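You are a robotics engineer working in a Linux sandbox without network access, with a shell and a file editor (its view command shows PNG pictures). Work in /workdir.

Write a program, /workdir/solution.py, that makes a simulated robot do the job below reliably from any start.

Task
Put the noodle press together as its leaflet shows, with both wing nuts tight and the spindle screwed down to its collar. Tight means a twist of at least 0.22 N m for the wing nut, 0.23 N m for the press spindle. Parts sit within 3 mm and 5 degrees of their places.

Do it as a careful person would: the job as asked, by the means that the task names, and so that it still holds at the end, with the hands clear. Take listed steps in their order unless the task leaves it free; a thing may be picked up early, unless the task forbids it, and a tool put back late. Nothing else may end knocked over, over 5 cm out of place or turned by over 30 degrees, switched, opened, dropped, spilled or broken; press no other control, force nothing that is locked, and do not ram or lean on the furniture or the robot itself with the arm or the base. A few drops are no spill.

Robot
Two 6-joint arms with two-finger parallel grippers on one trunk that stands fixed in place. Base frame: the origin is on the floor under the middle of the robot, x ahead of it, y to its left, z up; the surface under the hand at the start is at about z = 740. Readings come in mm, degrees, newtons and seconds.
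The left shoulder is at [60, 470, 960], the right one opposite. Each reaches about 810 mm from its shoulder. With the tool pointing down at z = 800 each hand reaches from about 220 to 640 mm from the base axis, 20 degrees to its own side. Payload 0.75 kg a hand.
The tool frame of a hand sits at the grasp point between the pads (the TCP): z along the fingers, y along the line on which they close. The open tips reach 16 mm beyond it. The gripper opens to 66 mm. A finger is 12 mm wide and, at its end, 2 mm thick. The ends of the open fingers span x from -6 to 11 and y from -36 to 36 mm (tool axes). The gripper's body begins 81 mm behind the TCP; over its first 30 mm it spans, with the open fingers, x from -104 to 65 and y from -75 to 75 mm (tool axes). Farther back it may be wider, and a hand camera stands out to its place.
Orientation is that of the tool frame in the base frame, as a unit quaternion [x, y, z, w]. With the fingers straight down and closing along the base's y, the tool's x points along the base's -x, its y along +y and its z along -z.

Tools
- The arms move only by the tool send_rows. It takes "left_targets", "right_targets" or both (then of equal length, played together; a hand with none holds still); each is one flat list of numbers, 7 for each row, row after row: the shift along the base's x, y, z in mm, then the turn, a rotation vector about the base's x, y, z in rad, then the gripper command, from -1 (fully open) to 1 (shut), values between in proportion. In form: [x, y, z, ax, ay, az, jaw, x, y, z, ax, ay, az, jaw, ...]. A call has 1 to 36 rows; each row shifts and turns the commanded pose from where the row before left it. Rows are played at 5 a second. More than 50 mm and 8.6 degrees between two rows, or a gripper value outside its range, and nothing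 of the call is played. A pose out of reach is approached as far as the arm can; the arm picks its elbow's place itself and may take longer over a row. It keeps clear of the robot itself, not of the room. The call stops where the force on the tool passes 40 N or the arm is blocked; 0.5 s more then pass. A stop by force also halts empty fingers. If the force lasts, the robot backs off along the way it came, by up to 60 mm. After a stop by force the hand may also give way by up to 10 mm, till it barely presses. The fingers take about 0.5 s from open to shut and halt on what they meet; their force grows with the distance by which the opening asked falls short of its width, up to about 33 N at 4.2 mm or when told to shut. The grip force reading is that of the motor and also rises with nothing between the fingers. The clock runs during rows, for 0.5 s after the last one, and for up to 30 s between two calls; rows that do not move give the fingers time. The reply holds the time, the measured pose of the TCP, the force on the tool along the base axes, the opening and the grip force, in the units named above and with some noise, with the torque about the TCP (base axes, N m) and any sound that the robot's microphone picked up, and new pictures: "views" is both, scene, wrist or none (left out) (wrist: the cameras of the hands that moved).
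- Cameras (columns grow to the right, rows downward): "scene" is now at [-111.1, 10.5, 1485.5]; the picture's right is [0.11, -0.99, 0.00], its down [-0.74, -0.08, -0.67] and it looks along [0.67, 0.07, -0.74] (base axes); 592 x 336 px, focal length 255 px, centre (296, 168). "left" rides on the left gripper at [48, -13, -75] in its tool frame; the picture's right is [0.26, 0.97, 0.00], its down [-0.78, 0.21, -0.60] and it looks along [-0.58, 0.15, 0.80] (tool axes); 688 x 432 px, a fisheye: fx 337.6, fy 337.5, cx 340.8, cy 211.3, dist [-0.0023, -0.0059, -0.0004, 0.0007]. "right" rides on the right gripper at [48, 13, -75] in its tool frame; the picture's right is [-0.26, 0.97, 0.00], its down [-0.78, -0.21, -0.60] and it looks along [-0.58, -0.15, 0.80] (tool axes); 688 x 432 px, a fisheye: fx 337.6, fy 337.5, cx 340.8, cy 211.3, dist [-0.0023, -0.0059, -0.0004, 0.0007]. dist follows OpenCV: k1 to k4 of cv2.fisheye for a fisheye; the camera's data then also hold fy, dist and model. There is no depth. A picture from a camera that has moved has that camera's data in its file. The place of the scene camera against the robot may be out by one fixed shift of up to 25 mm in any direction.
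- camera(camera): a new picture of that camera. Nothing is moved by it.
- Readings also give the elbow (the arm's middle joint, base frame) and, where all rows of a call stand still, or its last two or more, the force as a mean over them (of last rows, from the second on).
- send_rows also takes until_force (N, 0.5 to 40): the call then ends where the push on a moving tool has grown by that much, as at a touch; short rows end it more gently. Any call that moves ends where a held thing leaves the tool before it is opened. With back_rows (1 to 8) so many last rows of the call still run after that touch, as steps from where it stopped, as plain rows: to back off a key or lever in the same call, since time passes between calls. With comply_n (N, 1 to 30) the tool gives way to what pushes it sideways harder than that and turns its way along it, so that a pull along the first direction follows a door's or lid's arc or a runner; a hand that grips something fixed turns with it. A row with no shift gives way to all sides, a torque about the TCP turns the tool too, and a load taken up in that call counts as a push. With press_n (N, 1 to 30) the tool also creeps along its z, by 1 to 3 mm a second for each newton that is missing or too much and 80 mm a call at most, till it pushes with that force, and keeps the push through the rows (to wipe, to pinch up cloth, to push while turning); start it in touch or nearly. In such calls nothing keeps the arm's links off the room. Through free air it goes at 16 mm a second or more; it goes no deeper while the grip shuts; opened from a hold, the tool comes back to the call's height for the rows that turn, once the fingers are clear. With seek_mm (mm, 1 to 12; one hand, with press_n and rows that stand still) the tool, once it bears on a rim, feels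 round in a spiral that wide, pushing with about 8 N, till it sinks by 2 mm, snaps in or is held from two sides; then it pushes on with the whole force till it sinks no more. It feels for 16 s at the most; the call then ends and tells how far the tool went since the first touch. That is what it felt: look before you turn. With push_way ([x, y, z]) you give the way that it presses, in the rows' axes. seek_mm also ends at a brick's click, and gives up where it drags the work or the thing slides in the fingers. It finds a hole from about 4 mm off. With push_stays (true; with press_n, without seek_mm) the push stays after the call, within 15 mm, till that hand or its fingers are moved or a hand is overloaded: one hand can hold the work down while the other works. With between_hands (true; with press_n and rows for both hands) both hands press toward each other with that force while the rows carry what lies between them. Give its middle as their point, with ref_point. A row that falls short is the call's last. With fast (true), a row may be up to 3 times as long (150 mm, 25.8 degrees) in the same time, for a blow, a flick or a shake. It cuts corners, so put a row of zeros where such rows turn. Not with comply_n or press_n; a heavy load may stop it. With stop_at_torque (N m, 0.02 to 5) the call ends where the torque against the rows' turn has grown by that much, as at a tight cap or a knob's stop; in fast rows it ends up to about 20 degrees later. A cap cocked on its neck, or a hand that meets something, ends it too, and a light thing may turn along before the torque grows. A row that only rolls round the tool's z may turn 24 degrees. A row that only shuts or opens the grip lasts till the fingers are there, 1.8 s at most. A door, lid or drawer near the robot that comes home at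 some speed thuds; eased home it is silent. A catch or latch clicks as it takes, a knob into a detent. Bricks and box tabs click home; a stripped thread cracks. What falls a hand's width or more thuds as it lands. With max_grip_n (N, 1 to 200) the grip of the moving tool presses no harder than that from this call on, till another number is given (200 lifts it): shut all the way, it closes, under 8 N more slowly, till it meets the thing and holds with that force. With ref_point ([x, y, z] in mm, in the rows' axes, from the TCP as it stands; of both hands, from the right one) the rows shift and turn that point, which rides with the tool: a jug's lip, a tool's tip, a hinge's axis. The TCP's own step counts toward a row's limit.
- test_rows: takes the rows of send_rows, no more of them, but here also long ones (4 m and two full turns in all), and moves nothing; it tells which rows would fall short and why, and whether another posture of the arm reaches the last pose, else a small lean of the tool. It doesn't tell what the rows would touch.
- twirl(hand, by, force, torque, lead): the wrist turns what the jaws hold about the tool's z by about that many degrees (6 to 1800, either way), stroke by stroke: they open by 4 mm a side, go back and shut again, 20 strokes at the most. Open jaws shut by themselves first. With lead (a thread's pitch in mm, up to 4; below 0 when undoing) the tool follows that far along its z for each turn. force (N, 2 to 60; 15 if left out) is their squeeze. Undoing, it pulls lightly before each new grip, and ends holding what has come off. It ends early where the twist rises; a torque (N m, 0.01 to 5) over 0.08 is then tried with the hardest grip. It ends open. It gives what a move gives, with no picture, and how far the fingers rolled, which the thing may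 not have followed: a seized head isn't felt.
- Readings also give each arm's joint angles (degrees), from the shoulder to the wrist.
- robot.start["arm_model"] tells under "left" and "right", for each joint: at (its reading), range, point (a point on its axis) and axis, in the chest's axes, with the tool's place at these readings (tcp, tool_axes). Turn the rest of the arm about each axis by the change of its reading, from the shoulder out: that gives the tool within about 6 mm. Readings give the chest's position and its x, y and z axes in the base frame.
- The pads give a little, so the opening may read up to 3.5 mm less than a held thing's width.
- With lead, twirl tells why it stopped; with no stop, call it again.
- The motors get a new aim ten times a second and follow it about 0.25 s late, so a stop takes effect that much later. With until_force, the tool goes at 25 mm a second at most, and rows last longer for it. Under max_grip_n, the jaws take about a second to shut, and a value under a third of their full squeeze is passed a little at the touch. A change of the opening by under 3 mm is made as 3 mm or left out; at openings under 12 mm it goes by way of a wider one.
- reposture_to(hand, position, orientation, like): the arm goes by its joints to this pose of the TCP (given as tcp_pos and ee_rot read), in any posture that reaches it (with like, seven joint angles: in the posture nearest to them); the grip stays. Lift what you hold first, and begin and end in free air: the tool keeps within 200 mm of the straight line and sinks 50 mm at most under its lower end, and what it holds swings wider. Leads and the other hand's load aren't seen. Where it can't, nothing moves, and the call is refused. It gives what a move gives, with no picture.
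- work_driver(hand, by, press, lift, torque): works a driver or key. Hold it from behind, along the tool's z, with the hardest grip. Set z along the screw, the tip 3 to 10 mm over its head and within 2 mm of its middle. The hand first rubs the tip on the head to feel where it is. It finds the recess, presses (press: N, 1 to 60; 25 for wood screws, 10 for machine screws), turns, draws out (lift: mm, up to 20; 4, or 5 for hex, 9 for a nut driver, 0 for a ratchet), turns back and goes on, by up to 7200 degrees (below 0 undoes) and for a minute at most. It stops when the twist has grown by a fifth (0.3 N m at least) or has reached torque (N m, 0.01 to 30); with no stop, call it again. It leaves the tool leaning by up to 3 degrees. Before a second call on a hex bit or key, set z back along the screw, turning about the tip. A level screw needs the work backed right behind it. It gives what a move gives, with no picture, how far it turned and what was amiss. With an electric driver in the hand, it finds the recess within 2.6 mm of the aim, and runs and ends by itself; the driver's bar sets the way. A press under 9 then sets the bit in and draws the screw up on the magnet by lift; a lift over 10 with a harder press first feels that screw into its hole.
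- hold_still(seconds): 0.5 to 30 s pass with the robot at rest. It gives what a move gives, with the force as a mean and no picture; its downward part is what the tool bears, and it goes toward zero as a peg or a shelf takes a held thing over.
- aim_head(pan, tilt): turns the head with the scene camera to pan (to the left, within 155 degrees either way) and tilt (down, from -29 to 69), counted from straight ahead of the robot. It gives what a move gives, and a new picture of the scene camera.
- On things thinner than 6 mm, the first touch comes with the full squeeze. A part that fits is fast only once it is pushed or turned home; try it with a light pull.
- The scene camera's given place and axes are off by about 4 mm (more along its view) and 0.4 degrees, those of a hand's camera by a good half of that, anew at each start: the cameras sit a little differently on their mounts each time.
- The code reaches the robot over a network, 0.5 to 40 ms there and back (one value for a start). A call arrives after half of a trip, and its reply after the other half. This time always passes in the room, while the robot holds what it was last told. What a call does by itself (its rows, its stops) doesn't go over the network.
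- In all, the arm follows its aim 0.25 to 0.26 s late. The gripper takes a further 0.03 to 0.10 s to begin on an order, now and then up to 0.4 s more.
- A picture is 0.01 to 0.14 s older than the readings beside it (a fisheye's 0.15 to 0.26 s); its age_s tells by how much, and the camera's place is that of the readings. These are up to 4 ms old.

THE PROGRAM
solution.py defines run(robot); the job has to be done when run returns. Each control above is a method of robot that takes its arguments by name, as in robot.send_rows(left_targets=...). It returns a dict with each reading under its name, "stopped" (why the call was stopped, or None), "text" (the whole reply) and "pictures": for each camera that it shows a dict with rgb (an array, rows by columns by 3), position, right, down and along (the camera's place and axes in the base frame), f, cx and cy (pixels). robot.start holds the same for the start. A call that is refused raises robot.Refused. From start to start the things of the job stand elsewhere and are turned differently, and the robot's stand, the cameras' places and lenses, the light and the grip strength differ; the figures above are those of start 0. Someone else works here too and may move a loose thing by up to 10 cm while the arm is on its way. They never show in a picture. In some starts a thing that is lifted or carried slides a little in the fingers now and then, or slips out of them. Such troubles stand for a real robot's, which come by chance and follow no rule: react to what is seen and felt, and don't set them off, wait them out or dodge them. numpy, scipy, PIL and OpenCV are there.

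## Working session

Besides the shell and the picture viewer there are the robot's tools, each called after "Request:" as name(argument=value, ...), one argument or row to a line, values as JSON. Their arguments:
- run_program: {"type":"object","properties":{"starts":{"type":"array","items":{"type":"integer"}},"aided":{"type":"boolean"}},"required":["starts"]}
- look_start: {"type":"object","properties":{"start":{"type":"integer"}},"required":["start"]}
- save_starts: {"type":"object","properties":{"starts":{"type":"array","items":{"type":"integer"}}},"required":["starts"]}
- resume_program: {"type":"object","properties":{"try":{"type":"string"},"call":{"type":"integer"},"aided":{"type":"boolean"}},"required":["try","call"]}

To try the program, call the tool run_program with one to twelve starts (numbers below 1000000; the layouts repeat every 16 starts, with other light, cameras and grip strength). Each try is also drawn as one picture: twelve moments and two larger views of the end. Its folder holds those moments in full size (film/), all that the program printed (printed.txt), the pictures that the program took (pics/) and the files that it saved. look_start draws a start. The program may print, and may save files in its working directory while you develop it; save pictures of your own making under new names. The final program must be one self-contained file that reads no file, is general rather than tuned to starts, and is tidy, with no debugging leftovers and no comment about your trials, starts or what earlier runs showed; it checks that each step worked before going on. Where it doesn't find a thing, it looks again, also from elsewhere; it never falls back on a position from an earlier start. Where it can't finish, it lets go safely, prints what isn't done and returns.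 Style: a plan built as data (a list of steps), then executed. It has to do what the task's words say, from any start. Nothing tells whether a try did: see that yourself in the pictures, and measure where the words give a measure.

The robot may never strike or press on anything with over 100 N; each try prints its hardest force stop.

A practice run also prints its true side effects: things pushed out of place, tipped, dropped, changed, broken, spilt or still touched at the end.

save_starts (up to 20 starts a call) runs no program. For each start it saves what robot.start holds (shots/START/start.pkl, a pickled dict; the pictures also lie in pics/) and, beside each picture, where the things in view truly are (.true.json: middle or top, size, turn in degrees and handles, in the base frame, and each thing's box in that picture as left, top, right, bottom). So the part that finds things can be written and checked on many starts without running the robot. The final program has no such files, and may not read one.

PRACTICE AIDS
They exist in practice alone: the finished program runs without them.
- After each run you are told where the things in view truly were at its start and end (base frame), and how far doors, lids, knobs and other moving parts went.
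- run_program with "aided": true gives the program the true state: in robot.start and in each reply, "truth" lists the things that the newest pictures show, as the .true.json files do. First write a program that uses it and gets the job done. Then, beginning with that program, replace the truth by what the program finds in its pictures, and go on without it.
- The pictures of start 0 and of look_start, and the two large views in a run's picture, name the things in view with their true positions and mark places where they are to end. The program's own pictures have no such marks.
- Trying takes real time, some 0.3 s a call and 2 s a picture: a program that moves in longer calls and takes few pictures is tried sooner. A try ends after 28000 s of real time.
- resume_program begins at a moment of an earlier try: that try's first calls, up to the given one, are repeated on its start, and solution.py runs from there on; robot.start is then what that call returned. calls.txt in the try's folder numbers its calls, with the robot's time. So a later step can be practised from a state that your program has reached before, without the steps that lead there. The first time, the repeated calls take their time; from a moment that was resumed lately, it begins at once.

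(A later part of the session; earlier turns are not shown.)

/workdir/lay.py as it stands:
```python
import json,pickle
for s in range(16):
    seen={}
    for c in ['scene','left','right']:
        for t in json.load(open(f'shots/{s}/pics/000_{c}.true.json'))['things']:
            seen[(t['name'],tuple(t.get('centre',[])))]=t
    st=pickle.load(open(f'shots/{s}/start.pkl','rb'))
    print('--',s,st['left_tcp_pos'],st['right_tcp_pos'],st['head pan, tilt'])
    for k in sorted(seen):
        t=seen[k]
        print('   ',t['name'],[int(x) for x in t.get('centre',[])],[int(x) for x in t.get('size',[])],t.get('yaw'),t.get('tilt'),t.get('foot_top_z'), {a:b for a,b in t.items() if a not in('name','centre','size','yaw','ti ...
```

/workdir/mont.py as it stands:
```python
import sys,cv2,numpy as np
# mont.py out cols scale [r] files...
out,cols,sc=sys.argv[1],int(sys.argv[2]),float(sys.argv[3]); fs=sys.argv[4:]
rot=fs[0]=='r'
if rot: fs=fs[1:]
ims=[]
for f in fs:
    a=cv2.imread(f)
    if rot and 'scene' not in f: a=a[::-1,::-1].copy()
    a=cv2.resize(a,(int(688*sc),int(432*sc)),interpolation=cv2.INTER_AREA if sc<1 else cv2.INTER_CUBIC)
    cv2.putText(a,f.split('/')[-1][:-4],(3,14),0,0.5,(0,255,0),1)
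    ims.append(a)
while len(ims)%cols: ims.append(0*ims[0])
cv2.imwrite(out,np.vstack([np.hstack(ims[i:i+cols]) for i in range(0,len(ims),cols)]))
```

Request:
run_program(
  starts=[8],
  aided=true,
)

```text
start 8: the program ran to its end; ended at 221 s after 193 calls; force stops 0; side effects: none; picture: runs/004_start8/film.png
truly, at the start (base frame, mm): cradle plate middle [292.0, 140.0, 759.0], turned -90.0 degrees; noodle die middle [537.0, 38.0, 764.0], turned -10.0 degrees; press barrel middle [484.0, 134.0, 789.0], turned 24.0 degrees; piston middle [477.0, 240.0, 781.0], turned -105.0 degrees; spacer sleeve middle [477.0, -307.0, 807.0], turned -90.0 degrees; spacer sleeve middle [477.0, -357.0, 807.0], turned -90.0 degrees; cross bar middle [382.0, 140.0, 760.0], turned -90.0 degrees; wing nut middle [412.0, -310.0, 761.0], turned -55.0 degrees; wing nut middle [504.0, -188.0, 761.0], turned -52.0 degrees; press spindle middle [477.0, -415.0, 803.0], turned 0.0 degrees; press base middle [407.0, -110.0, 857.0], turned -90.0 degrees; noodle press board middle [407.0, -110.0, 746.0], turned -90.0 degrees; drying stand middle [477.0, -365.0, 775.0], turned -90.0 degrees; noodle press leaflet middle [707.0, -94.0, 873.0], turned -90.0 degrees; staff t-shirt middle [574.0, 422.0, 784.0], its own corners (two of the hem, then the upper outer ends) [[480.0, 414.0, 744.0], [584.0, 441.0, 742.0], [493.0, 293.0, 752.0], [504.0, 482.0, 741.0]], the middle of its top edge [685.0, 390.0, 745.0], 12% lying open
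truly, at the end (base frame, mm): cradle plate middle [292.0, 140.0, 759.0], turned -90.0 degrees; noodle die middle [537.0, 38.0, 764.0], turned -10.0 degrees; press barrel middle [484.0, 134.0, 789.0], turned 24.0 degrees; piston middle [477.0, 240.0, 781.0], turned -105.0 degrees; spacer sleeve middle [477.0, -307.0, 807.0], turned -90.0 degrees; spacer sleeve middle [477.0, -357.0, 807.0], turned -90.0 degrees; cross bar middle [382.0, 140.0, 760.0], turned -90.0 degrees; wing nut middle [412.0, -310.0, 761.0], turned -55.0 degrees; wing nut middle [504.0, -188.0, 761.0], turned -52.0 degrees; press spindle middle [477.0, -415.0, 803.0], turned 0.0 degrees; drying stand middle [477.0, -365.0, 775.0], turned -90.0 degrees; press base middle [407.0, -110.0, 857.0], turned -90.0 degrees; noodle press board middle [407.0, -110.0, 746.0], turned -90.0 degrees; noodle press leaflet middle [707.0, -94.0, 873.0], turned -90.0 degrees
8  3.9] [-0.6 -0.1 -0.2] None F [-3.5, 2.1, -1.7] 
right [ 400 -170 1040] err [ 0.  -1.8 -0.8] [0.5 0.9 0. ] None F [-6.6, -5.6, -3.8] 
right [ 340 -200 1000] err [ 1.6 -1.6 -1.7] [0.3 0.8 0.3] None F [6.0, 3.7, 0.4] 
right [ 320 -130  990] err [-0.9 -3.9 -0.6] [-0.2  0.2  0.4] None F [-3.1, -6.0, -3.1] 
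right [ 320 -110  900] err [-0.4 -2.2  5.5] [ 0.5 -0.6  0.4] None F [1.6, 0.9, 2.4] 
right [ 330 -200  880] err [ 0.4  0.4 -1.8] [0.2 1.  0.3] None F [2.8, 5.5, -2.0] 
right [ 390 -250  920] err [-4.5 -0.9  1.4] [0.7 1.8 0.6] None F [-5.9, -1.4, 0.2] 
right [ 450 -270  990] err [-1.4  1.9  0.4] [0.4 2.4 0.1] None F [-6.5, -1.6, -1.7] 
right [ 330 -180 1040] err [ 8.3 -3.4 -2.3] [-1.4  4.2 -7.5] None F [4.4, 4.0, 0.9] SHORT
right [ 300 -110 1000] err [-3.7 -3.8 -1. ] [-1.2 -1.  -0.1] None F [-1.8, -5.8, -1.6] 
right [ 400 -300 1050] err [-4.2  1.8 -1.3] [-1.4  3.3  0.9] None F [-3.8, -1.4, -3.6] 
right [ 400 -370  900] err [-2.3  3.   9.1] [-0.5  2.1  0.3] None F [0.8, 1.3, 2.3] 
right [ 420 -430  880] err [-3.7  4.1  2.6] [-1.4  2.5  0.4] None F [5.9, 1.4, -0.4] 
right [ 470 -490  860] err [-8.5  3.3  3.7] [-1.5  1.1  0.4] None F [-5.4, 1.2, 0.6] 
right [ 380 -400  830] err [  8.6 -12.9   8. ] [-1.9  4.9 12.1] None F [4.8, -0.1, -2.1] SHORT
right [ 385 -310  815] err [-4.5 -2.1  0.9] [-0.9 -0.6  0.7] None F [-5.8, -3.4, 1.1] 
right [ 400 -330  815] err [-3.9 -0.3  2.3] [ 0.6 -0.1  0.1] None F [-4.4, -0.7, 0.5] 
right [ 400 -300  830] err [-2.3 -2.9  0.7] [-2.   0.6  0.4] None F [-4.3, -2.8, 0.1] 
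right [ 400 -400 1000] err [-1.   2.1 -7.5] [-0.8  0.7  0.1] None F [-0.4, 0.1, -4.0] 
left [ 400    0 1040] err [ 3.4 13.8  1.2] [-0.2  1.1  2.9] None F [-3.1, 4.1, -0.6] SHORT
left [ 340  -20 1000] err [ -3.7  -1.9 -13.9] [ 1.3  0.6 -1.3] None F [5.6, -9.0, 1.0] 
left [320 -70 990] err [-2.3  7.  -1.9] [ 1.  -0.4 -4.1] None F [-0.6, 2.5, 0.1] SHORT
left [320 -50 900] err [  0.4   2.1 -11.6] [0.8 0.2 0.2] None F [4.1, -11.1, -1.0] 
left [350   0 880] err [-4.2 -0.3 -8. ] [0.2 1.6 0.4] None F [3.8, -6.5, -2.3] 
left [410  30 920] err [-4.4  0.   1. ] [-0.1  2.3  0.2] None F [-6.9, 4.9, -0.6] 
left [ 400   30 1000] err [ -3.3  -3.8 -10.6] [2.3 5.4 6.8] None F [4.2, -6.8, -0.3] SHORT
left [450  80 950] err [-54.2 -54.4  39.2] [-45.1  60.5 161.8] None F [3.3, -5.8, 0.3] SHORT
left [520  50 870] err [-122.1  -22.3  118.7] [-56.8  68.3 155.1] None F [2.6, -2.5, -1.7] SHORT
left [500  40 830] err [-102.8  -11.2  157.7] [-80.2  52.5 122.6] None F [-0.8, 1.5, -2.0] SHORT
```

```bash
cd /workdir; head -34 runs/004_start8/printed.txt; P=runs/004_start8/pics; ls $P/*.png | tr '\n' ' ' | sed "s#$P/##g"; F=$(ls $P/*.png | tail -n +4); python3 mont.py pics/a.png 3 0.7 r $(echo "$F" | head -9)
```

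```text
left [ 380  100 1000] err [ 2.7 -1.  -3.9] [0.2 1.3 0. ] None F [4.7, -5.3, 0.9] 
axis 0
[[  0.    0.   -0.4  -0.5  -0.9  -0.1   0.9   0.9   1.3   2.8   3.3   3.8   3.8   3.8   3.8   3.9   4.5   4.5   3.6   2.6   1.7   0.9   0.   -2.1  -2.1  -2.9  -4.4  -5.3  -7.9  -8.   -9.  -10.2
  -10.5 -10.6 -10.7 -10.7 -10.7  -9.5  -9.5  -7.7  -6.4  -6.3]
 [  0.    0.   -0.3  -0.4  -0.3   0.2   0.9   0.9   0.8   2.    1.1   1.5   1.6   1.6   1.4   1.4   1.    1.2   2.3   1.2   1.3   1.6   1.8   1.8   1.9   2.1   1.8   1.9   2.    2.    1.9   2.2
    2.2   2.1   2.    1.8   1.8   1.8   1.7   1.8   2.2   2.3]
 [  0.    0.   -0.2  -0.2  -0.2  -0.1  -0.1  -0.1   0.3   0.8   2.3   2.3   2.3   2.3   2.4   2.4   2.6   2.4   1.    0.8  -0.5  -0.5  -0.8  -0.9  -0.9  -1.5  -0.7  -0.3  -0.7  -0.6  -0.8  -0.3
   -0.2  -0.2  -0.2  -0.3  -0.3   1.1   1.1   2.5   3.9   4. ]]
axis 1
[[-6.3 -6.3 -6.3 -5.6 -5.3 -4.5 -4.4 -3.7 -2.6 -3.  -3.3 -3.2 -3.2 -3.2 -3.2 -3.1 -3.  -2.4 -2.3 -2.9 -2.6 -2.8 -2.1 -2.3 -1.8 -2.1 -2.1 -2.2 -3.  -2.6 -3.  -2.2 -2.2 -2.2 -2.1 -2.1 -2.6 -3.  -3.5
  -3.2 -3.4 -2.6]
 [ 2.3  2.3  2.3  3.   3.3  3.9  4.   4.6  6.4  6.7  8.1  8.5  8.5  8.5  8.5  8.6  8.8  8.6  8.5  7.3  6.8  4.8  3.8  3.3  1.8  0.8 -0.6 -0.8 -1.3 -2.6 -4.6 -5.6 -5.6 -5.6 -5.7 -5.8 -5.5 -5.5 -5.1
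  -3.  -2.8 -1.5]
 [ 4.   4.   4.   3.9  3.9  3.9  3.9  3.9  3.1  1.4 -0.7 -0.3 -0.3 -0.2 -0.2 -0.2 -0.1  1.   1.2  2.   3.2  3.9  4.2  3.5  4.2  4.5  4.5  4.2  3.4  3.6  4.   4.4  4.4  4.4  4.4  4.4  2.9  2.4  2.1
  -0.6 -1.  -1.3]]
axis 2
[[-2.5 -2.5 -2.6 -3.3 -3.7 -3.5 -3.9 -4.7 -4.6 -4.7 -4.8 -4.7 -4.6 -4.5 -4.  -3.8 -3.  -3.  -2.6 -2.7 -2.5 -2.9 -2.8 -2.7 -2.6 -2.8 -2.8 -2.9 -2.7 -2.9 -2.9 -2.9 -2.9 -3.1 -3.5 -3.7 -4.2 -4.6 -5.1
  -5.3 -5.1 -4.8]
 [-1.2 -1.2 -0.9 -0.5  0.   0.3  0.7  1.4  1.5  1.5  1.8  1.6  1.5  1.5  1.1  0.9 -0.1 -0.1 -0.8 -0.5 -0.7 -0.4 -0.5 -0.6 -0.5 -0.5 -0.3 -0.2 -0.5 -0.3 -0.2 -0.2 -0.2  0.   0.4  0.6  1.2  1.7  2.4
   2.6  2.3  1.7]
 [-1.3 -1.3 -0.2 -0.2  0.2  1.   1.   1.1  1.1  2.5  2.9  3.7  4.   4.1  4.3  4.5  5.1  5.1  5.5  4.1  4.2  2.8  2.6  2.6  2.   1.2  0.2 -0.6 -0.4 -1.  -2.4 -2.5 -2.5 -2.6 -2.8 -3.  -3.6 -3.9 -4.4
  -4.6 -3.4 -1.9]]
[[-4.7 -3.7 -2.  -1.9 -1.3 -1.8 -2.2 -2.1 -4.1 -5.1 -4.9 -4.9 -5.3 -4.9 -3.8 -4.  -4.4 -4.9 -4.9 -4.3 -4.1 -3.1 -2.9 -0.7 -1.4]
 [ 1.6  2.2  3.8  3.9  4.5  4.1  3.5  3.6  2.1  1.2  1.4  1.4  1.   1.1  1.7  1.4  0.7  1.   0.7  1.2  2.   2.3  3.5  3.1  3.6]
 [-1.6 -1.7 -1.6 -1.6 -1.6 -1.7 -1.4 -1.4 -1.5 -1.4 -1.4 -1.3 -1.3 -0.9 -0.9 -0.8 -0.7 -1.  -0.8 -0.6 -1.  -0.8 -1.  -0.3 -0.6]
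 [-0.1 -0.1  0.1  0.1  0.  -0.   0.1  0.1 -0.3 -0.1 -0.1 -0.1  0.   0.  -0.4 -0.4 -0.5 -0.5 -0.4 -0.3 -0.3 -0.2 -0.1 -0.4 -0.4]
 [ 0.3  0.1 -0.1 -0.1 -0.   0.1 -0.1 -0.1  0.2  0.2  0.1  0.1 -0.1 -0.1  0.2  0.1 -0.1  0.2  0.1 -0.   0.2 -0.   0.2 -0.2  0.1]
 [-0.5 -0.3  0.7  0.7  1.5  1.9  2.4  2.4  2.   0.9  0.4  0.4 -0.2 -0.8 -1.3 -1.8 -2.3 -2.9 -3.4 -3.4 -2.6 -2.3 -1.8 -1.  -0.5]]
[-1.4  3.6 -0.6] [0.7, 1.3, -1.4]
[-1.4  3.6 -0.6] [0.4, 0.8, -1.7]
[-1.4  3.6 -0.6] [0.3, 0.8, -1.4]
left [ 400   60 1060] err [-2.3 -0.4 -1.7] [-0.2  1.6 -0.7] None F [-5.4, 3.5, -0.2] 
right [ 400 -190 1080] err [-2.1 -1.5 -2.1] [0.  1.9 0.5] None F [-6.8, -1.5, -2.1] 
right [ 250  -60 1090] err [-0.4 -2.6 -3. ] [-0.2  0.1  0.9] None F [-1.1, -5.9, -3.3] 
000_left.png 000_right.png 000_scene.png 180_right.png 181_right.png 184_right.png 185_right.png 187_right.png 188_left.png 189_left.png 192_right.png 193_right.png 194_right.png 195_right.png 197_right.png 198_right.png 199_right.png 200_right.png 202_right.png 203_right.png 204_right.png 206_right.png 207_right.png 208_right.png 209_right.png 210_right.png 212_right.png 213_right.png 214_left.png 215_left.png 217_left.png 218_left.png 219_left.png 220_left.png 221_left.png 223_left.png 224_left.png 225_left.png 
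```

View /workdir/pics/a.png

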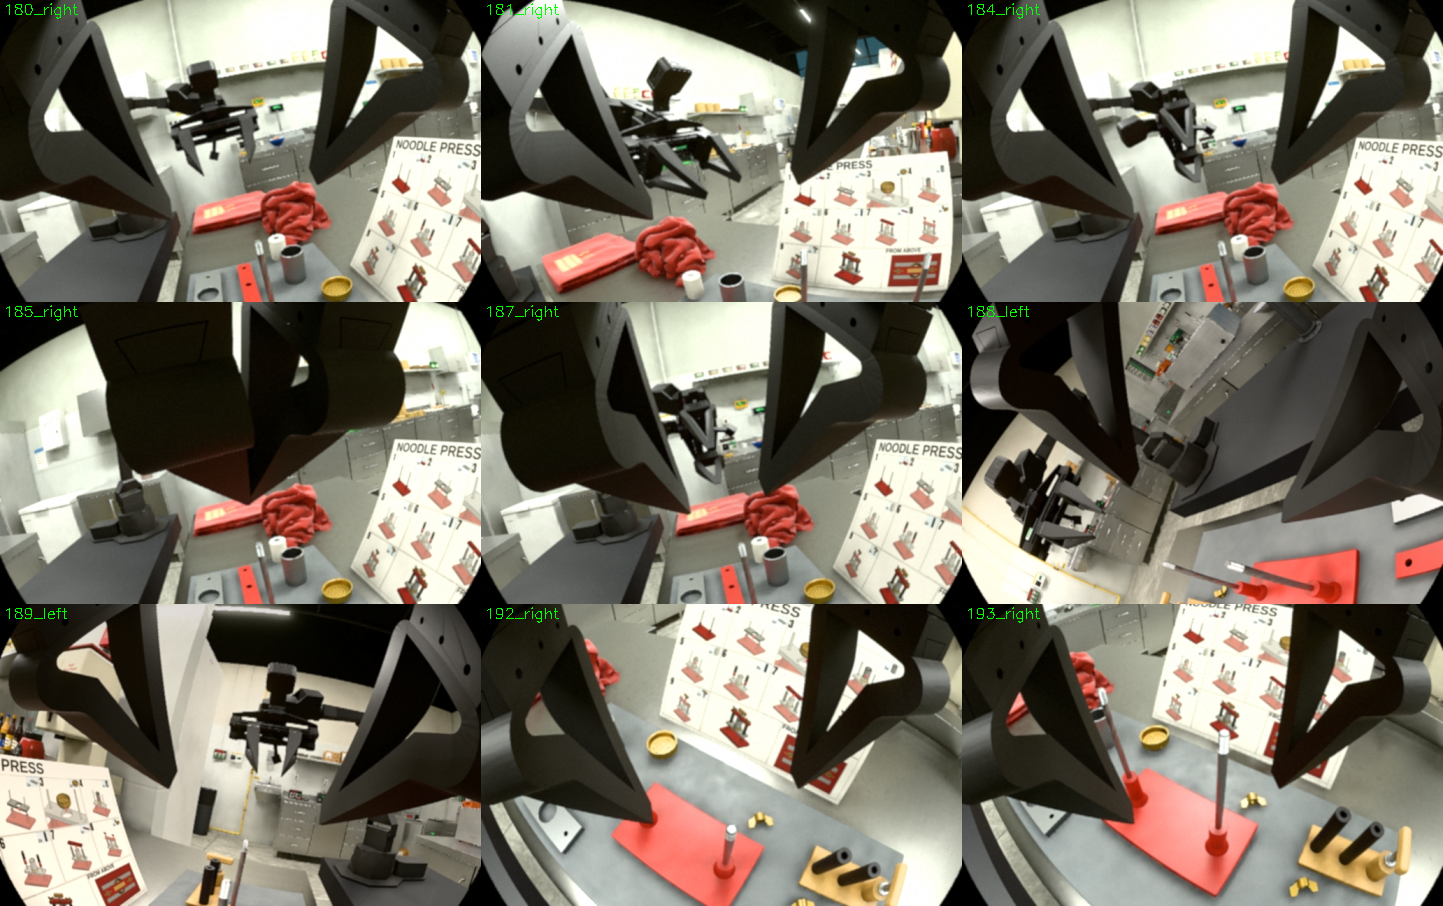

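```bash
cd /workdir; P=runs/004_start8/pics; python3 mont.py pics/a.png 2 1 r $P/194_right.png $P/197_right.png $P/200_right.png $P/202_right.png $P/207_right.png $P/208_right.png ; cat > crop.py <<'E'
import sys,cv2,numpy as np
# crop.py out scale file x0 y0 x1 y1 [file ...]  (coordinates in the 180-degree rotated picture)
out,sc=sys.argv[1],float(sys.argv[2]); a=sys.argv[3:]; ims=[]
while a:
    f=a[0]; x0,y0,x1,y1=map(int,a[1:5]); a=a[5:]
    im=cv2.imread(f)
    if 'scene' not in f: im=im[::-1,::-1]
    ims.append(cv2.resize(im[y0:y1,x0:x1],None,fx=sc,fy=sc,interpolation=cv2.INTER_CUBIC))
H=max(i.shape[0] for i in ims)
cv2.imwrite(out,np.hstack([np.pad(i,((0,H-i.shape[0]),(0,4),(0,0))) for i in ims]))
E
python3 mont.py pics/b.png 2 1 r $P/209_right.png $P/210_right.png $P/212_right.png $P/220_left.png
```

```text
(no output)
```

View /workdir/pics/a.png

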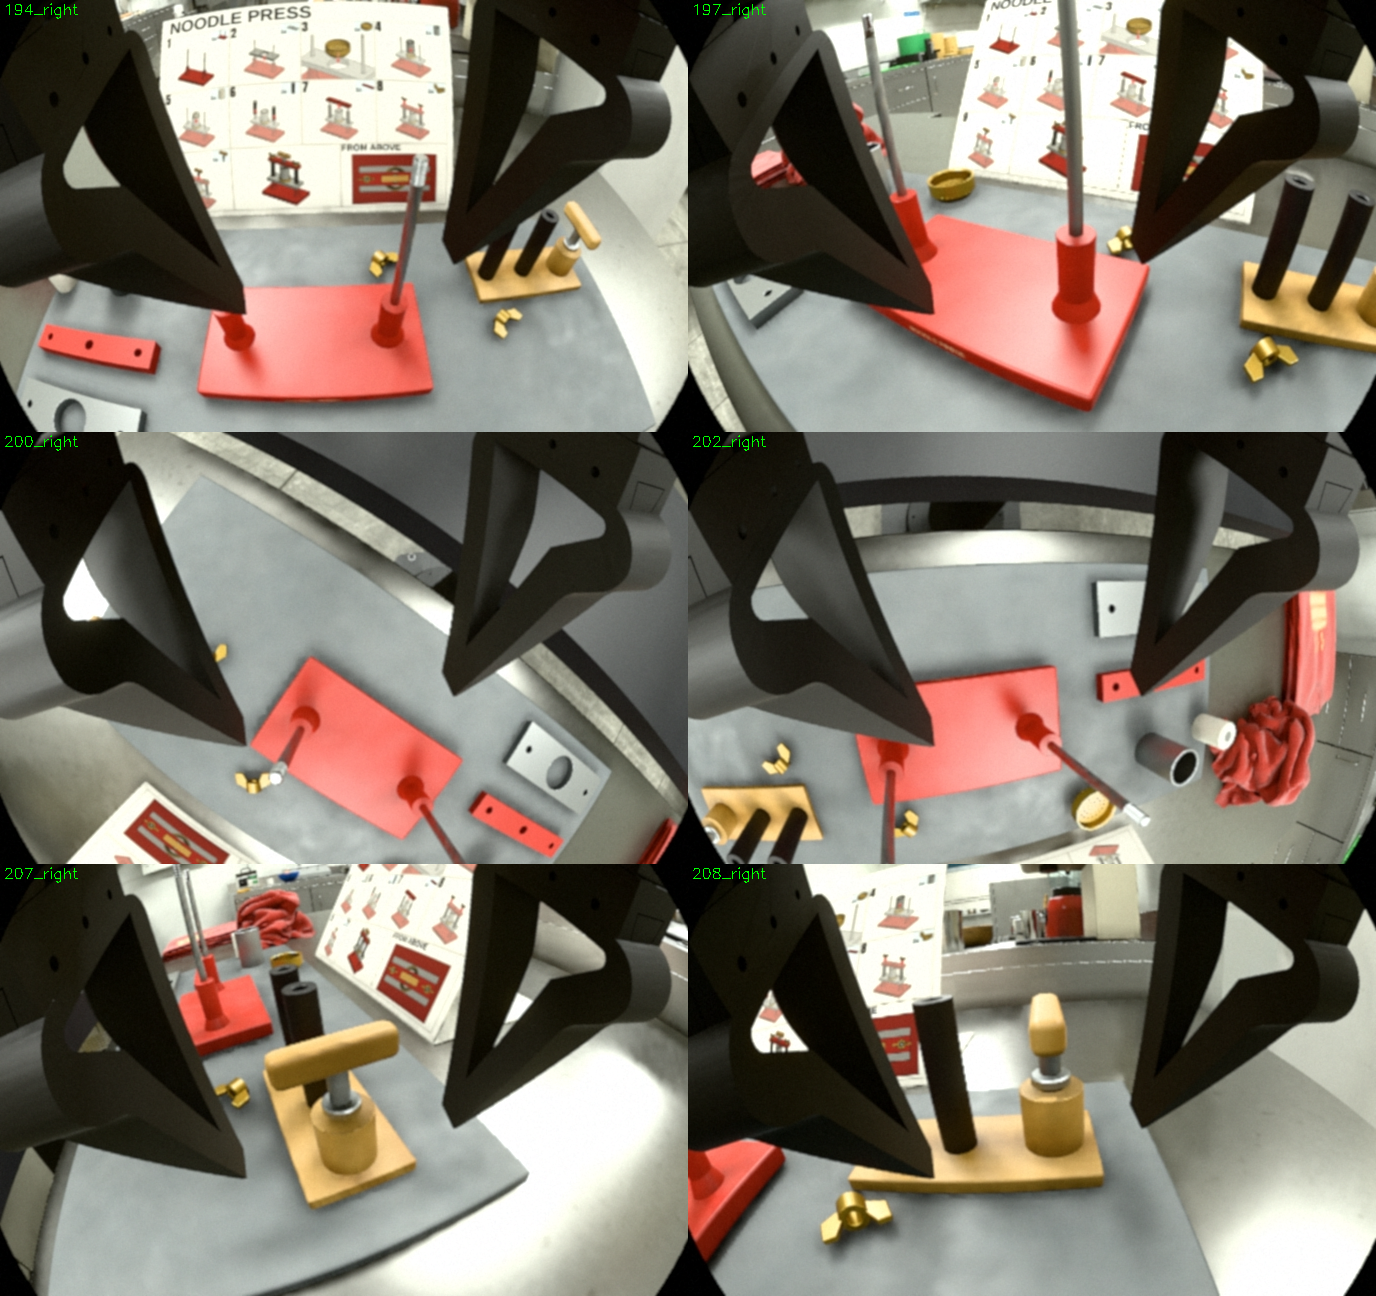

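View /workdir/pics/b.png

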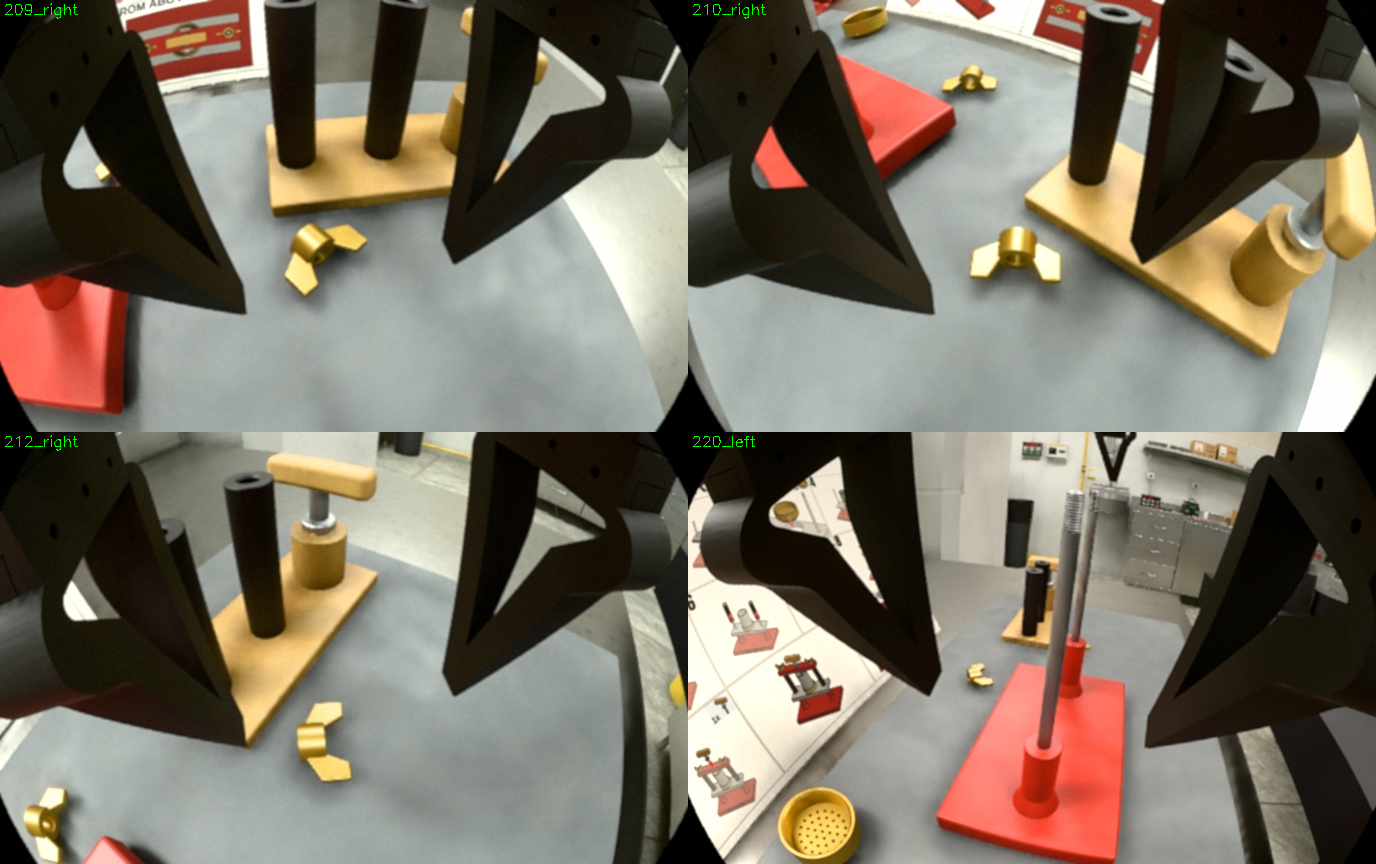

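```bash
cd /workdir; P=runs/004_start8/pics; python3 crop.py pics/a.png 4 $P/210_right.png 270 210 390 300 $P/212_right.png 280 255 370 360 $P/208_right.png 120 315 220 390; python3 crop.py pics/b.png 3 $P/220_left.png 350 40 430 200 $P/220_left.png 300 280 400 410 $P/202_right.png 370 270 560 410 $P/208_right.png 315 120 400 300; python3 -c "
import cv2,numpy as np
a=cv2.imread('pics/a.png');b=cv2.imread('pics/b.png');W=max(a.shape[1],b.shape[1])
cv2.imwrite('pics/a.png',np.vstack([np.pad(i,((0,0),(0,W-i.shape[1]),(0,0))) for i in (a,b)]))"
```

```text
(no output)
```

View /workdir/pics/a.png

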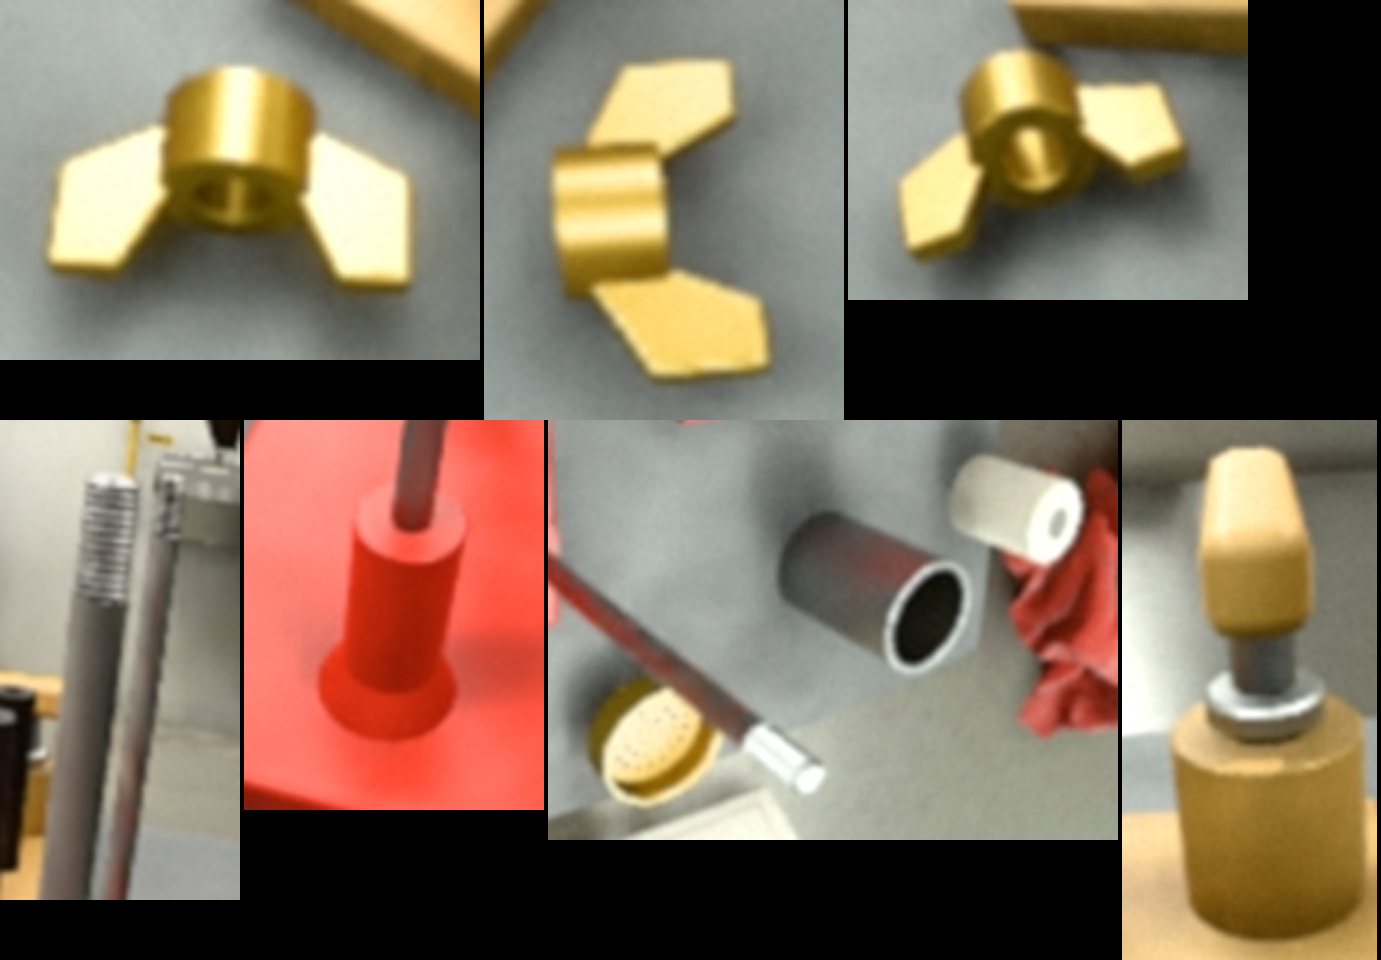

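```bash
cd /workdir
python3 -c "
import pickle,cv2,numpy as np
for h in ('left','right'):
    ims=np.array([pickle.load(open(f'shots/{s}/start.pkl','rb'))['pictures'][h]['rgb'] for s in range(16)])
    print(h,[ (lambda p:(p['f'],p['fy'],p['cx'],p['cy'],list(p['dist'])))(pickle.load(open(f'shots/{s}/start.pkl','rb'))['pictures'][h]) for s in range(3)])
    m=(ims.astype(float).mean(-1)<70).mean(0)
    cv2.imwrite(f'pics/fm_{h}.png',(m*255).astype('uint8'))
from scipy.spatial.transform import Rotation as Rot
np.set_printoptions(precision=3,suppress=True)
for s in range(6):
  st=pickle.load(open(f'shots/{s}/start.pkl','rb'))
  for h in ('left','right'):
    p=st['pictures'][h]; R=Rot.from_quat(st[h+'_ee_rot']).as_matrix()
    print(h,R.T@(p['position']-st[h+'_tcp_pos']),R.T@p['along'],R.T@p['right'])
  p=st['pictures']['scene']; print(p['position'],p['f'],p['cx'],p['cy'],p.get('dist'),p['rgb'].shape)
"; P=runs/004_start8/pics; python3 - <<'E'
import cv2,numpy as np
P='/workdir/runs/004_start8/pics/'
out=[]
for f in ('184','187','185'):
    a=cv2.imread(P+f+'_right.png')[::-1,::-1].astype(float)/255
    a=cv2.resize((a**0.45*255).astype('uint8')[:340],None,fx=2,fy=2,interpolation=cv2.INTER_CUBIC)
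    for x in range(0,688,50):
        cv2.line(a,(2*x,0),(2*x,8),(0,255,0)); cv2.putText(a,str(x),(2*x+2,18),0,0.4,(0,255,0))
    for y in range(0,340,50):
        cv2.line(a,(0,2*y),(8,2*y),(0,255,0)); cv2.putText(a,str(y),(10,2*y+4),0,0.4,(0,255,0))
    out.append(a)
cv2.imwrite('/workdir/pics/a.png',np.vstack(out[:2]))
E
```

```text
left [(337.6, 337.5, 340.8, 211.3, [np.float64(-0.0023), np.float64(-0.0059), np.float64(-0.0004), np.float64(0.0007)]), (337.6, 337.5, 340.8, 211.3, [np.float64(-0.0023), np.float64(-0.0059), np.float64(-0.0004), np.float64(0.0007)]), (337.6, 337.5, 340.8, 211.3, [np.float64(-0.0023), np.float64(-0.0059), np.float64(-0.0004), np.float64(0.0007)])]
right [(337.6, 337.5, 340.8, 211.3, [np.float64(-0.0023), np.float64(-0.0059), np.float64(-0.0004), np.float64(0.0007)]), (337.6, 337.5, 340.8, 211.3, [np.float64(-0.0023), np.float64(-0.0059), np.float64(-0.0004), np.float64(0.0007)]), (337.6, 337.5, 340.8, 211.3, [np.float64(-0.0023), np.float64(-0.0059), np.float64(-0.0004), np.float64(0.0007)])]
left [ 47.375 -12.843 -74.645] [-0.576  0.154  0.803] [ 0.256  0.967 -0.002]
right [ 48.761  12.86  -76.093] [-0.574 -0.154  0.804] [-0.258  0.966  0.001]
[-111.1   10.5 1485.5] 254.7 296.0 168.0 None (336, 592, 3)
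left [ 47.355 -12.249 -74.884] [-0.578  0.152  0.802] [ 0.254  0.967 -0.001]
right [ 48.554  12.561 -75.936] [-0.576 -0.153  0.803] [-0.258  0.966 -0.001]
[-113.7   27.2 1486.7] 271.3 296.0 168.0 None (336, 592, 3)
left [ 47.482 -12.492 -74.916] [-0.578  0.153  0.802] [0.257 0.967 0.001]
right [ 48.813  12.861 -75.997] [-0.578 -0.153  0.802] [-0.256  0.966 -0.001]
[-118.3    8.6 1476.3] 205.8 296.0 168.0 None (336, 592, 3)
left [ 47.497 -12.588 -74.666] [-0.579  0.153  0.801] [ 0.255  0.967 -0.001]
right [ 48.837  12.366 -76.079] [-0.576 -0.152  0.803] [-0.258  0.966 -0.003]
[-124.    -7.3 1470.1] 206.8 296.0 168.0 None (336, 592, 3)
left [ 47.382 -12.641 -74.944] [-0.577  0.154  0.802] [ 0.256  0.967 -0.001]
right [ 49.312  12.965 -75.991] [-0.578 -0.154  0.802] [-0.257  0.966  0.001]
[-113.6   25.8 1486.2] 249.4 296.0 168.0 None (336, 592, 3)
left [ 47.546 -12.689 -74.801] [-0.576  0.153  0.803] [0.257 0.967 0.   ]
right [ 48.789  12.722 -76.007] [-0.576 -0.152  0.803] [-0.256  0.967 -0.001]
[-107.8  -12.7 1490.7] 209.8 296.0 168.0 None (336, 592, 3)
```

View /workdir/pics/a.png

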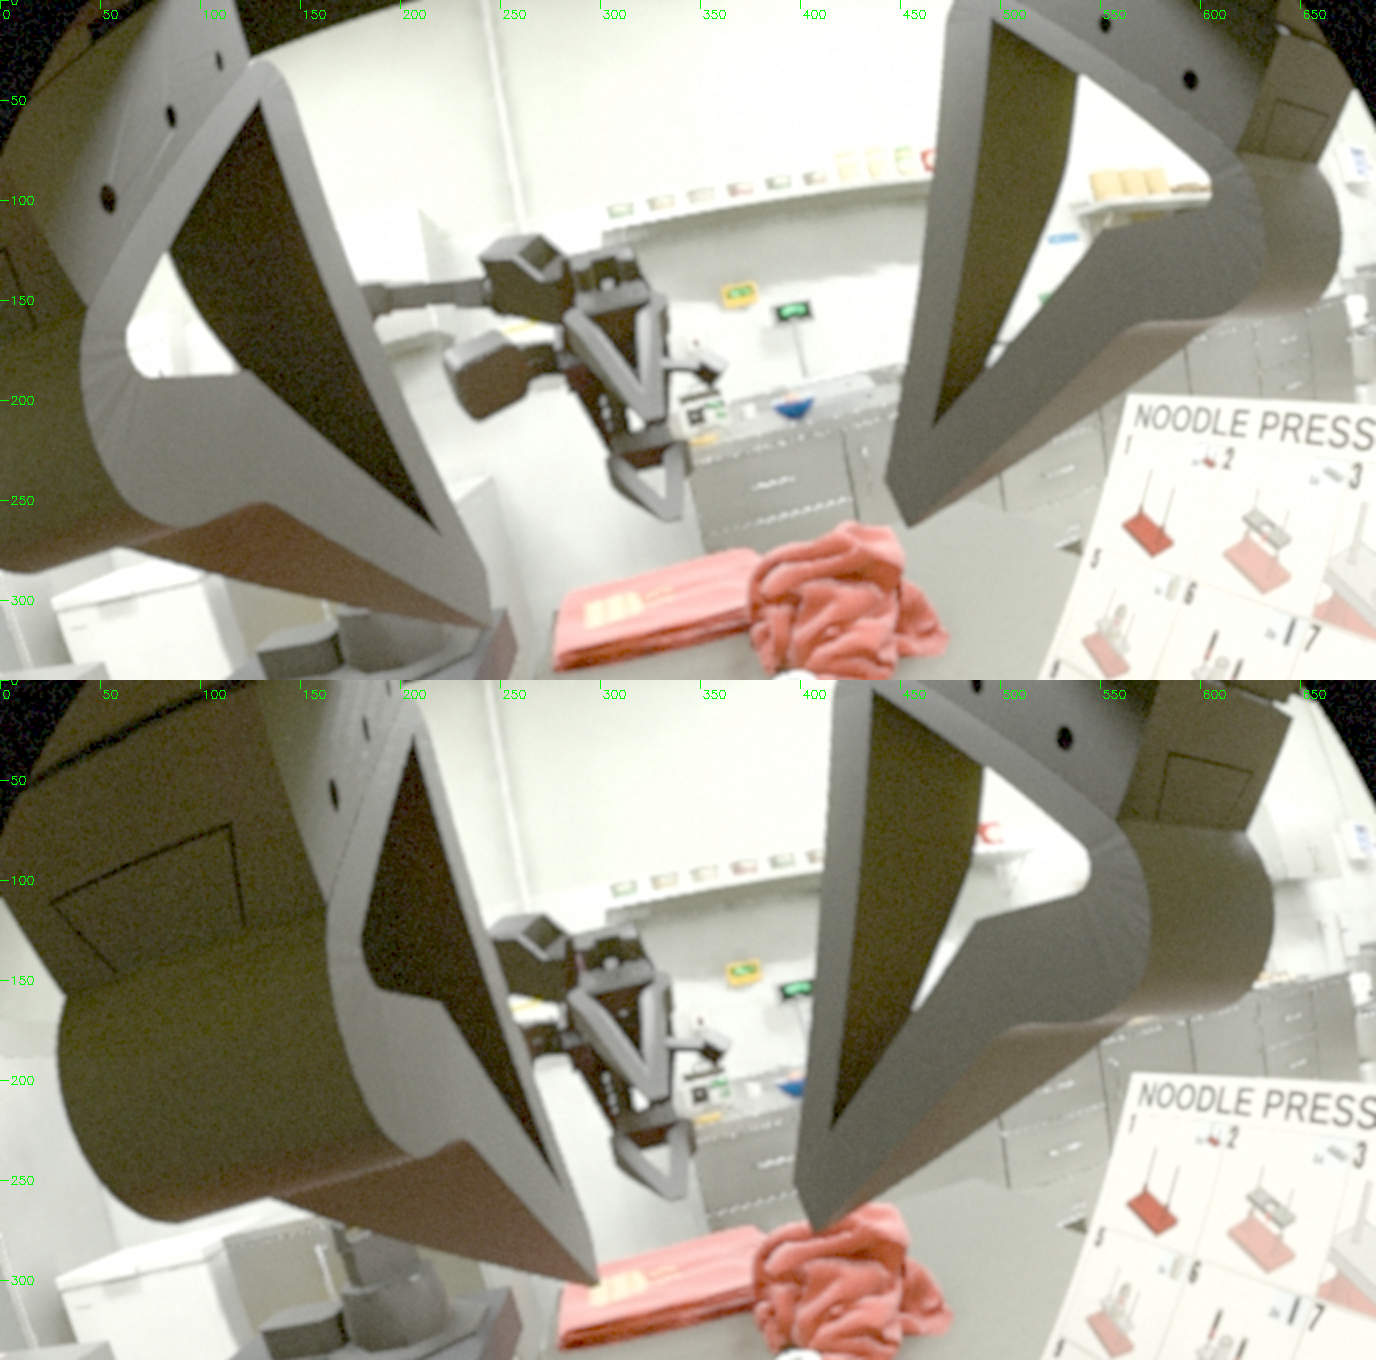

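```bash
cd /workdir; cat > src/a_geometry.py <<'E'
import numpy as np
import cv2
from scipy.spatial.transform import Rotation

# ------------------------------------------------------------------ geometry
# Lengths are in mm. A pose is a 4 x 4 matrix.
X, Y, Z = np.eye(3)


def unit(v):
    v = np.asarray(v, float)
    return v / np.maximum(np.linalg.norm(v, axis=-1, keepdims=True), 1e-12)


def rot(axis, degrees):
    return Rotation.from_rotvec(unit(axis) * np.radians(degrees)).as_matrix()


def rotvec(R):
    return Rotation.from_matrix(R[:3, :3]).as_rotvec()


def pose(p=(0, 0, 0), R=None):
    T = np.eye(4)
    T[:3, 3] = p
    if R is not None:
        T[:3, :3] = R
    return T


def inv(T):
    return pose(-T[:3, :3].T @ T[:3, 3], T[:3, :3].T)


def apply(T, points):
    return np.asarray(points, float) @ T[:3, :3].T + T[:3, 3]


def shifted(T, by):
    return pose(by) @ T


def twist(d):
    """The pose of a shift d[:3] and a turn d[3:] (rad)."""
    return pose(d[:3], Rotation.from_rotvec(d[3:6]).as_matrix())


def untwist(T):
    return np.r_[T[:3, 3], rotvec(T)]


def about(point, R):
    """The motion that turns by R about a point."""
    return pose(point - R @ point, R)


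def angle_between(a, b):
    return np.degrees(np.arccos(np.clip(unit(a) @ unit(b), -1, 1)))


def align(a, b):
    """The smallest turn that takes direction a to direction b."""
    axis = np.cross(unit(a), unit(b))
    if np.linalg.norm(axis) < 1e-9:
        axis = np.cross(a, X if abs(unit(a)[0]) < 0.9 else Y)
    return rot(axis, angle_between(a, b))


def yaw_of(v):
    return np.degrees(np.arctan2(v[1], v[0]))


def wrap(degrees, period=360):
    return (degrees + period / 2) % period - period / 2


def cross_matrix(v):
    return np.array([[0, -v[2], v[1]], [v[2], 0, -v[0]], [-v[1], v[0], 0.0]])


def adjoint(T):
    """Takes a small twist in T's own frame to the same motion in T's parent frame."""
    R = T[:3, :3]
    return np.block([[R, cross_matrix(T[:3, 3]) @ R], [np.zeros((3, 3)), R]])
E
cat > dev.py <<'E'
# dev helpers: load all src modules into one namespace
import glob,pickle,json,sys,os,time
def load(upto='zz'):
    g={}
    for f in sorted(glob.glob('/workdir/src/*.py')):
        if os.path.basename(f)[:len(upto)]<=upto: exec(compile(open(f).read(),f,'exec'),g)
    g['np'].set_printoptions(precision=2,suppress=True,linewidth=180)
    return g
E
cat > tri.py <<'E'
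import dev,pickle; globals().update(dev.load('a'))
L=pickle.load(open('runs/004_start8/log.pkl','rb'))
def ray(p,uv):
    x=(687-uv[0]-p['cx'])/p['f']; y=(431-uv[1]-p['cy'])/p['fy']; td=np.hypot(x,y); t=td
    k=p['dist']
    for i in range(6): t=td/(1+k[0]*t**2+k[1]*t**4+k[2]*t**6+k[3]*t**8)
    d=np.array([x/td*np.sin(t),y/td*np.sin(t),np.cos(t)])
    return d@np.array([p['right'],p['down'],p['along']])
def T(r): return pose(r['right_tcp_pos'],Rotation.from_quat(r['right_ee_rot']).as_matrix())
o,h=L[2],L[4]; print(o['right_gripper_width'],h['right_gripper_width'],L[3]['right_gripper_width'])
for name,s,a,b in [('tip',1,(244.5,313.5),(299,302)),('tip2',1,(243,292),(296,286)),('apex',1,(219,266),(278,254)),('top',1,(130,48),(207,22)),('bend',1,(133,250),(233,229)),('hole',1,(54,99),(167,58)),('far',1,(57,273),(132,259)),
  ('tip',-1,(454,263),(409,275)),('tip2',-1,(443,240),(397,252)),('apex',-1,(467,213),(416,225)),('bend',-1,(565,162),(502,173)),('hole',-1,(595,39),(532,29)),('knee',-1,(548,116),(488,120)),('root',-1,(620,75),(559,69)),('root2',-1,(657,81),(623,75))]:
    A=[];bb=[]
    for r,uv in ((o,a),(h,b)):
        p=r['pictures']['right']; Ti=inv(T(r)); C=apply(Ti,p['position'])-s*Y*r['right_gripper_width']/2; d=Ti[:3,:3]@ray(p,uv)
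        M=np.eye(3)-np.outer(d,d); A.append(M); bb.append(M@C)
    P=np.linalg.solve(sum(A),sum(bb)); print(name,s,P,np.linalg.norm(A[0]@P-bb[0]).round(2))
E
python3 tri.py
```

```text
66.0 32.9 0.0
tip 1 [ 9.24 -0.25 13.75] 0.04
tip2 1 [ 2.61 -0.39 14.76] 0.78
apex 1 [ 0.87  2.07 -0.79] 0.07
top 1 [-16.1    5.83 -56.36] 0.3
bend 1 [ 19.26   4.92 -38.63] 0.07
hole 1 [ 12.18   7.   -62.26] 0.1
far 1 [ 20.03  21.83 -37.97] 0.18
tip -1 [ 6.3  -2.99 20.15] 0.05
tip2 -1 [-0.67 -0.62 15.52] 0.17
apex -1 [ 1.6  -3.3  -1.22] 0.09
bend -1 [ 18.62  -6.49 -38.04] 0.0
hole -1 [ 11.06  -9.54 -61.61] 0.1
knee -1 [  7.42  -9.61 -40.6 ] 0.02
root -1 [ 19.43  -8.48 -59.31] 0.05
root2 -1 [ 15.43 -34.1  -57.02] 0.04
```

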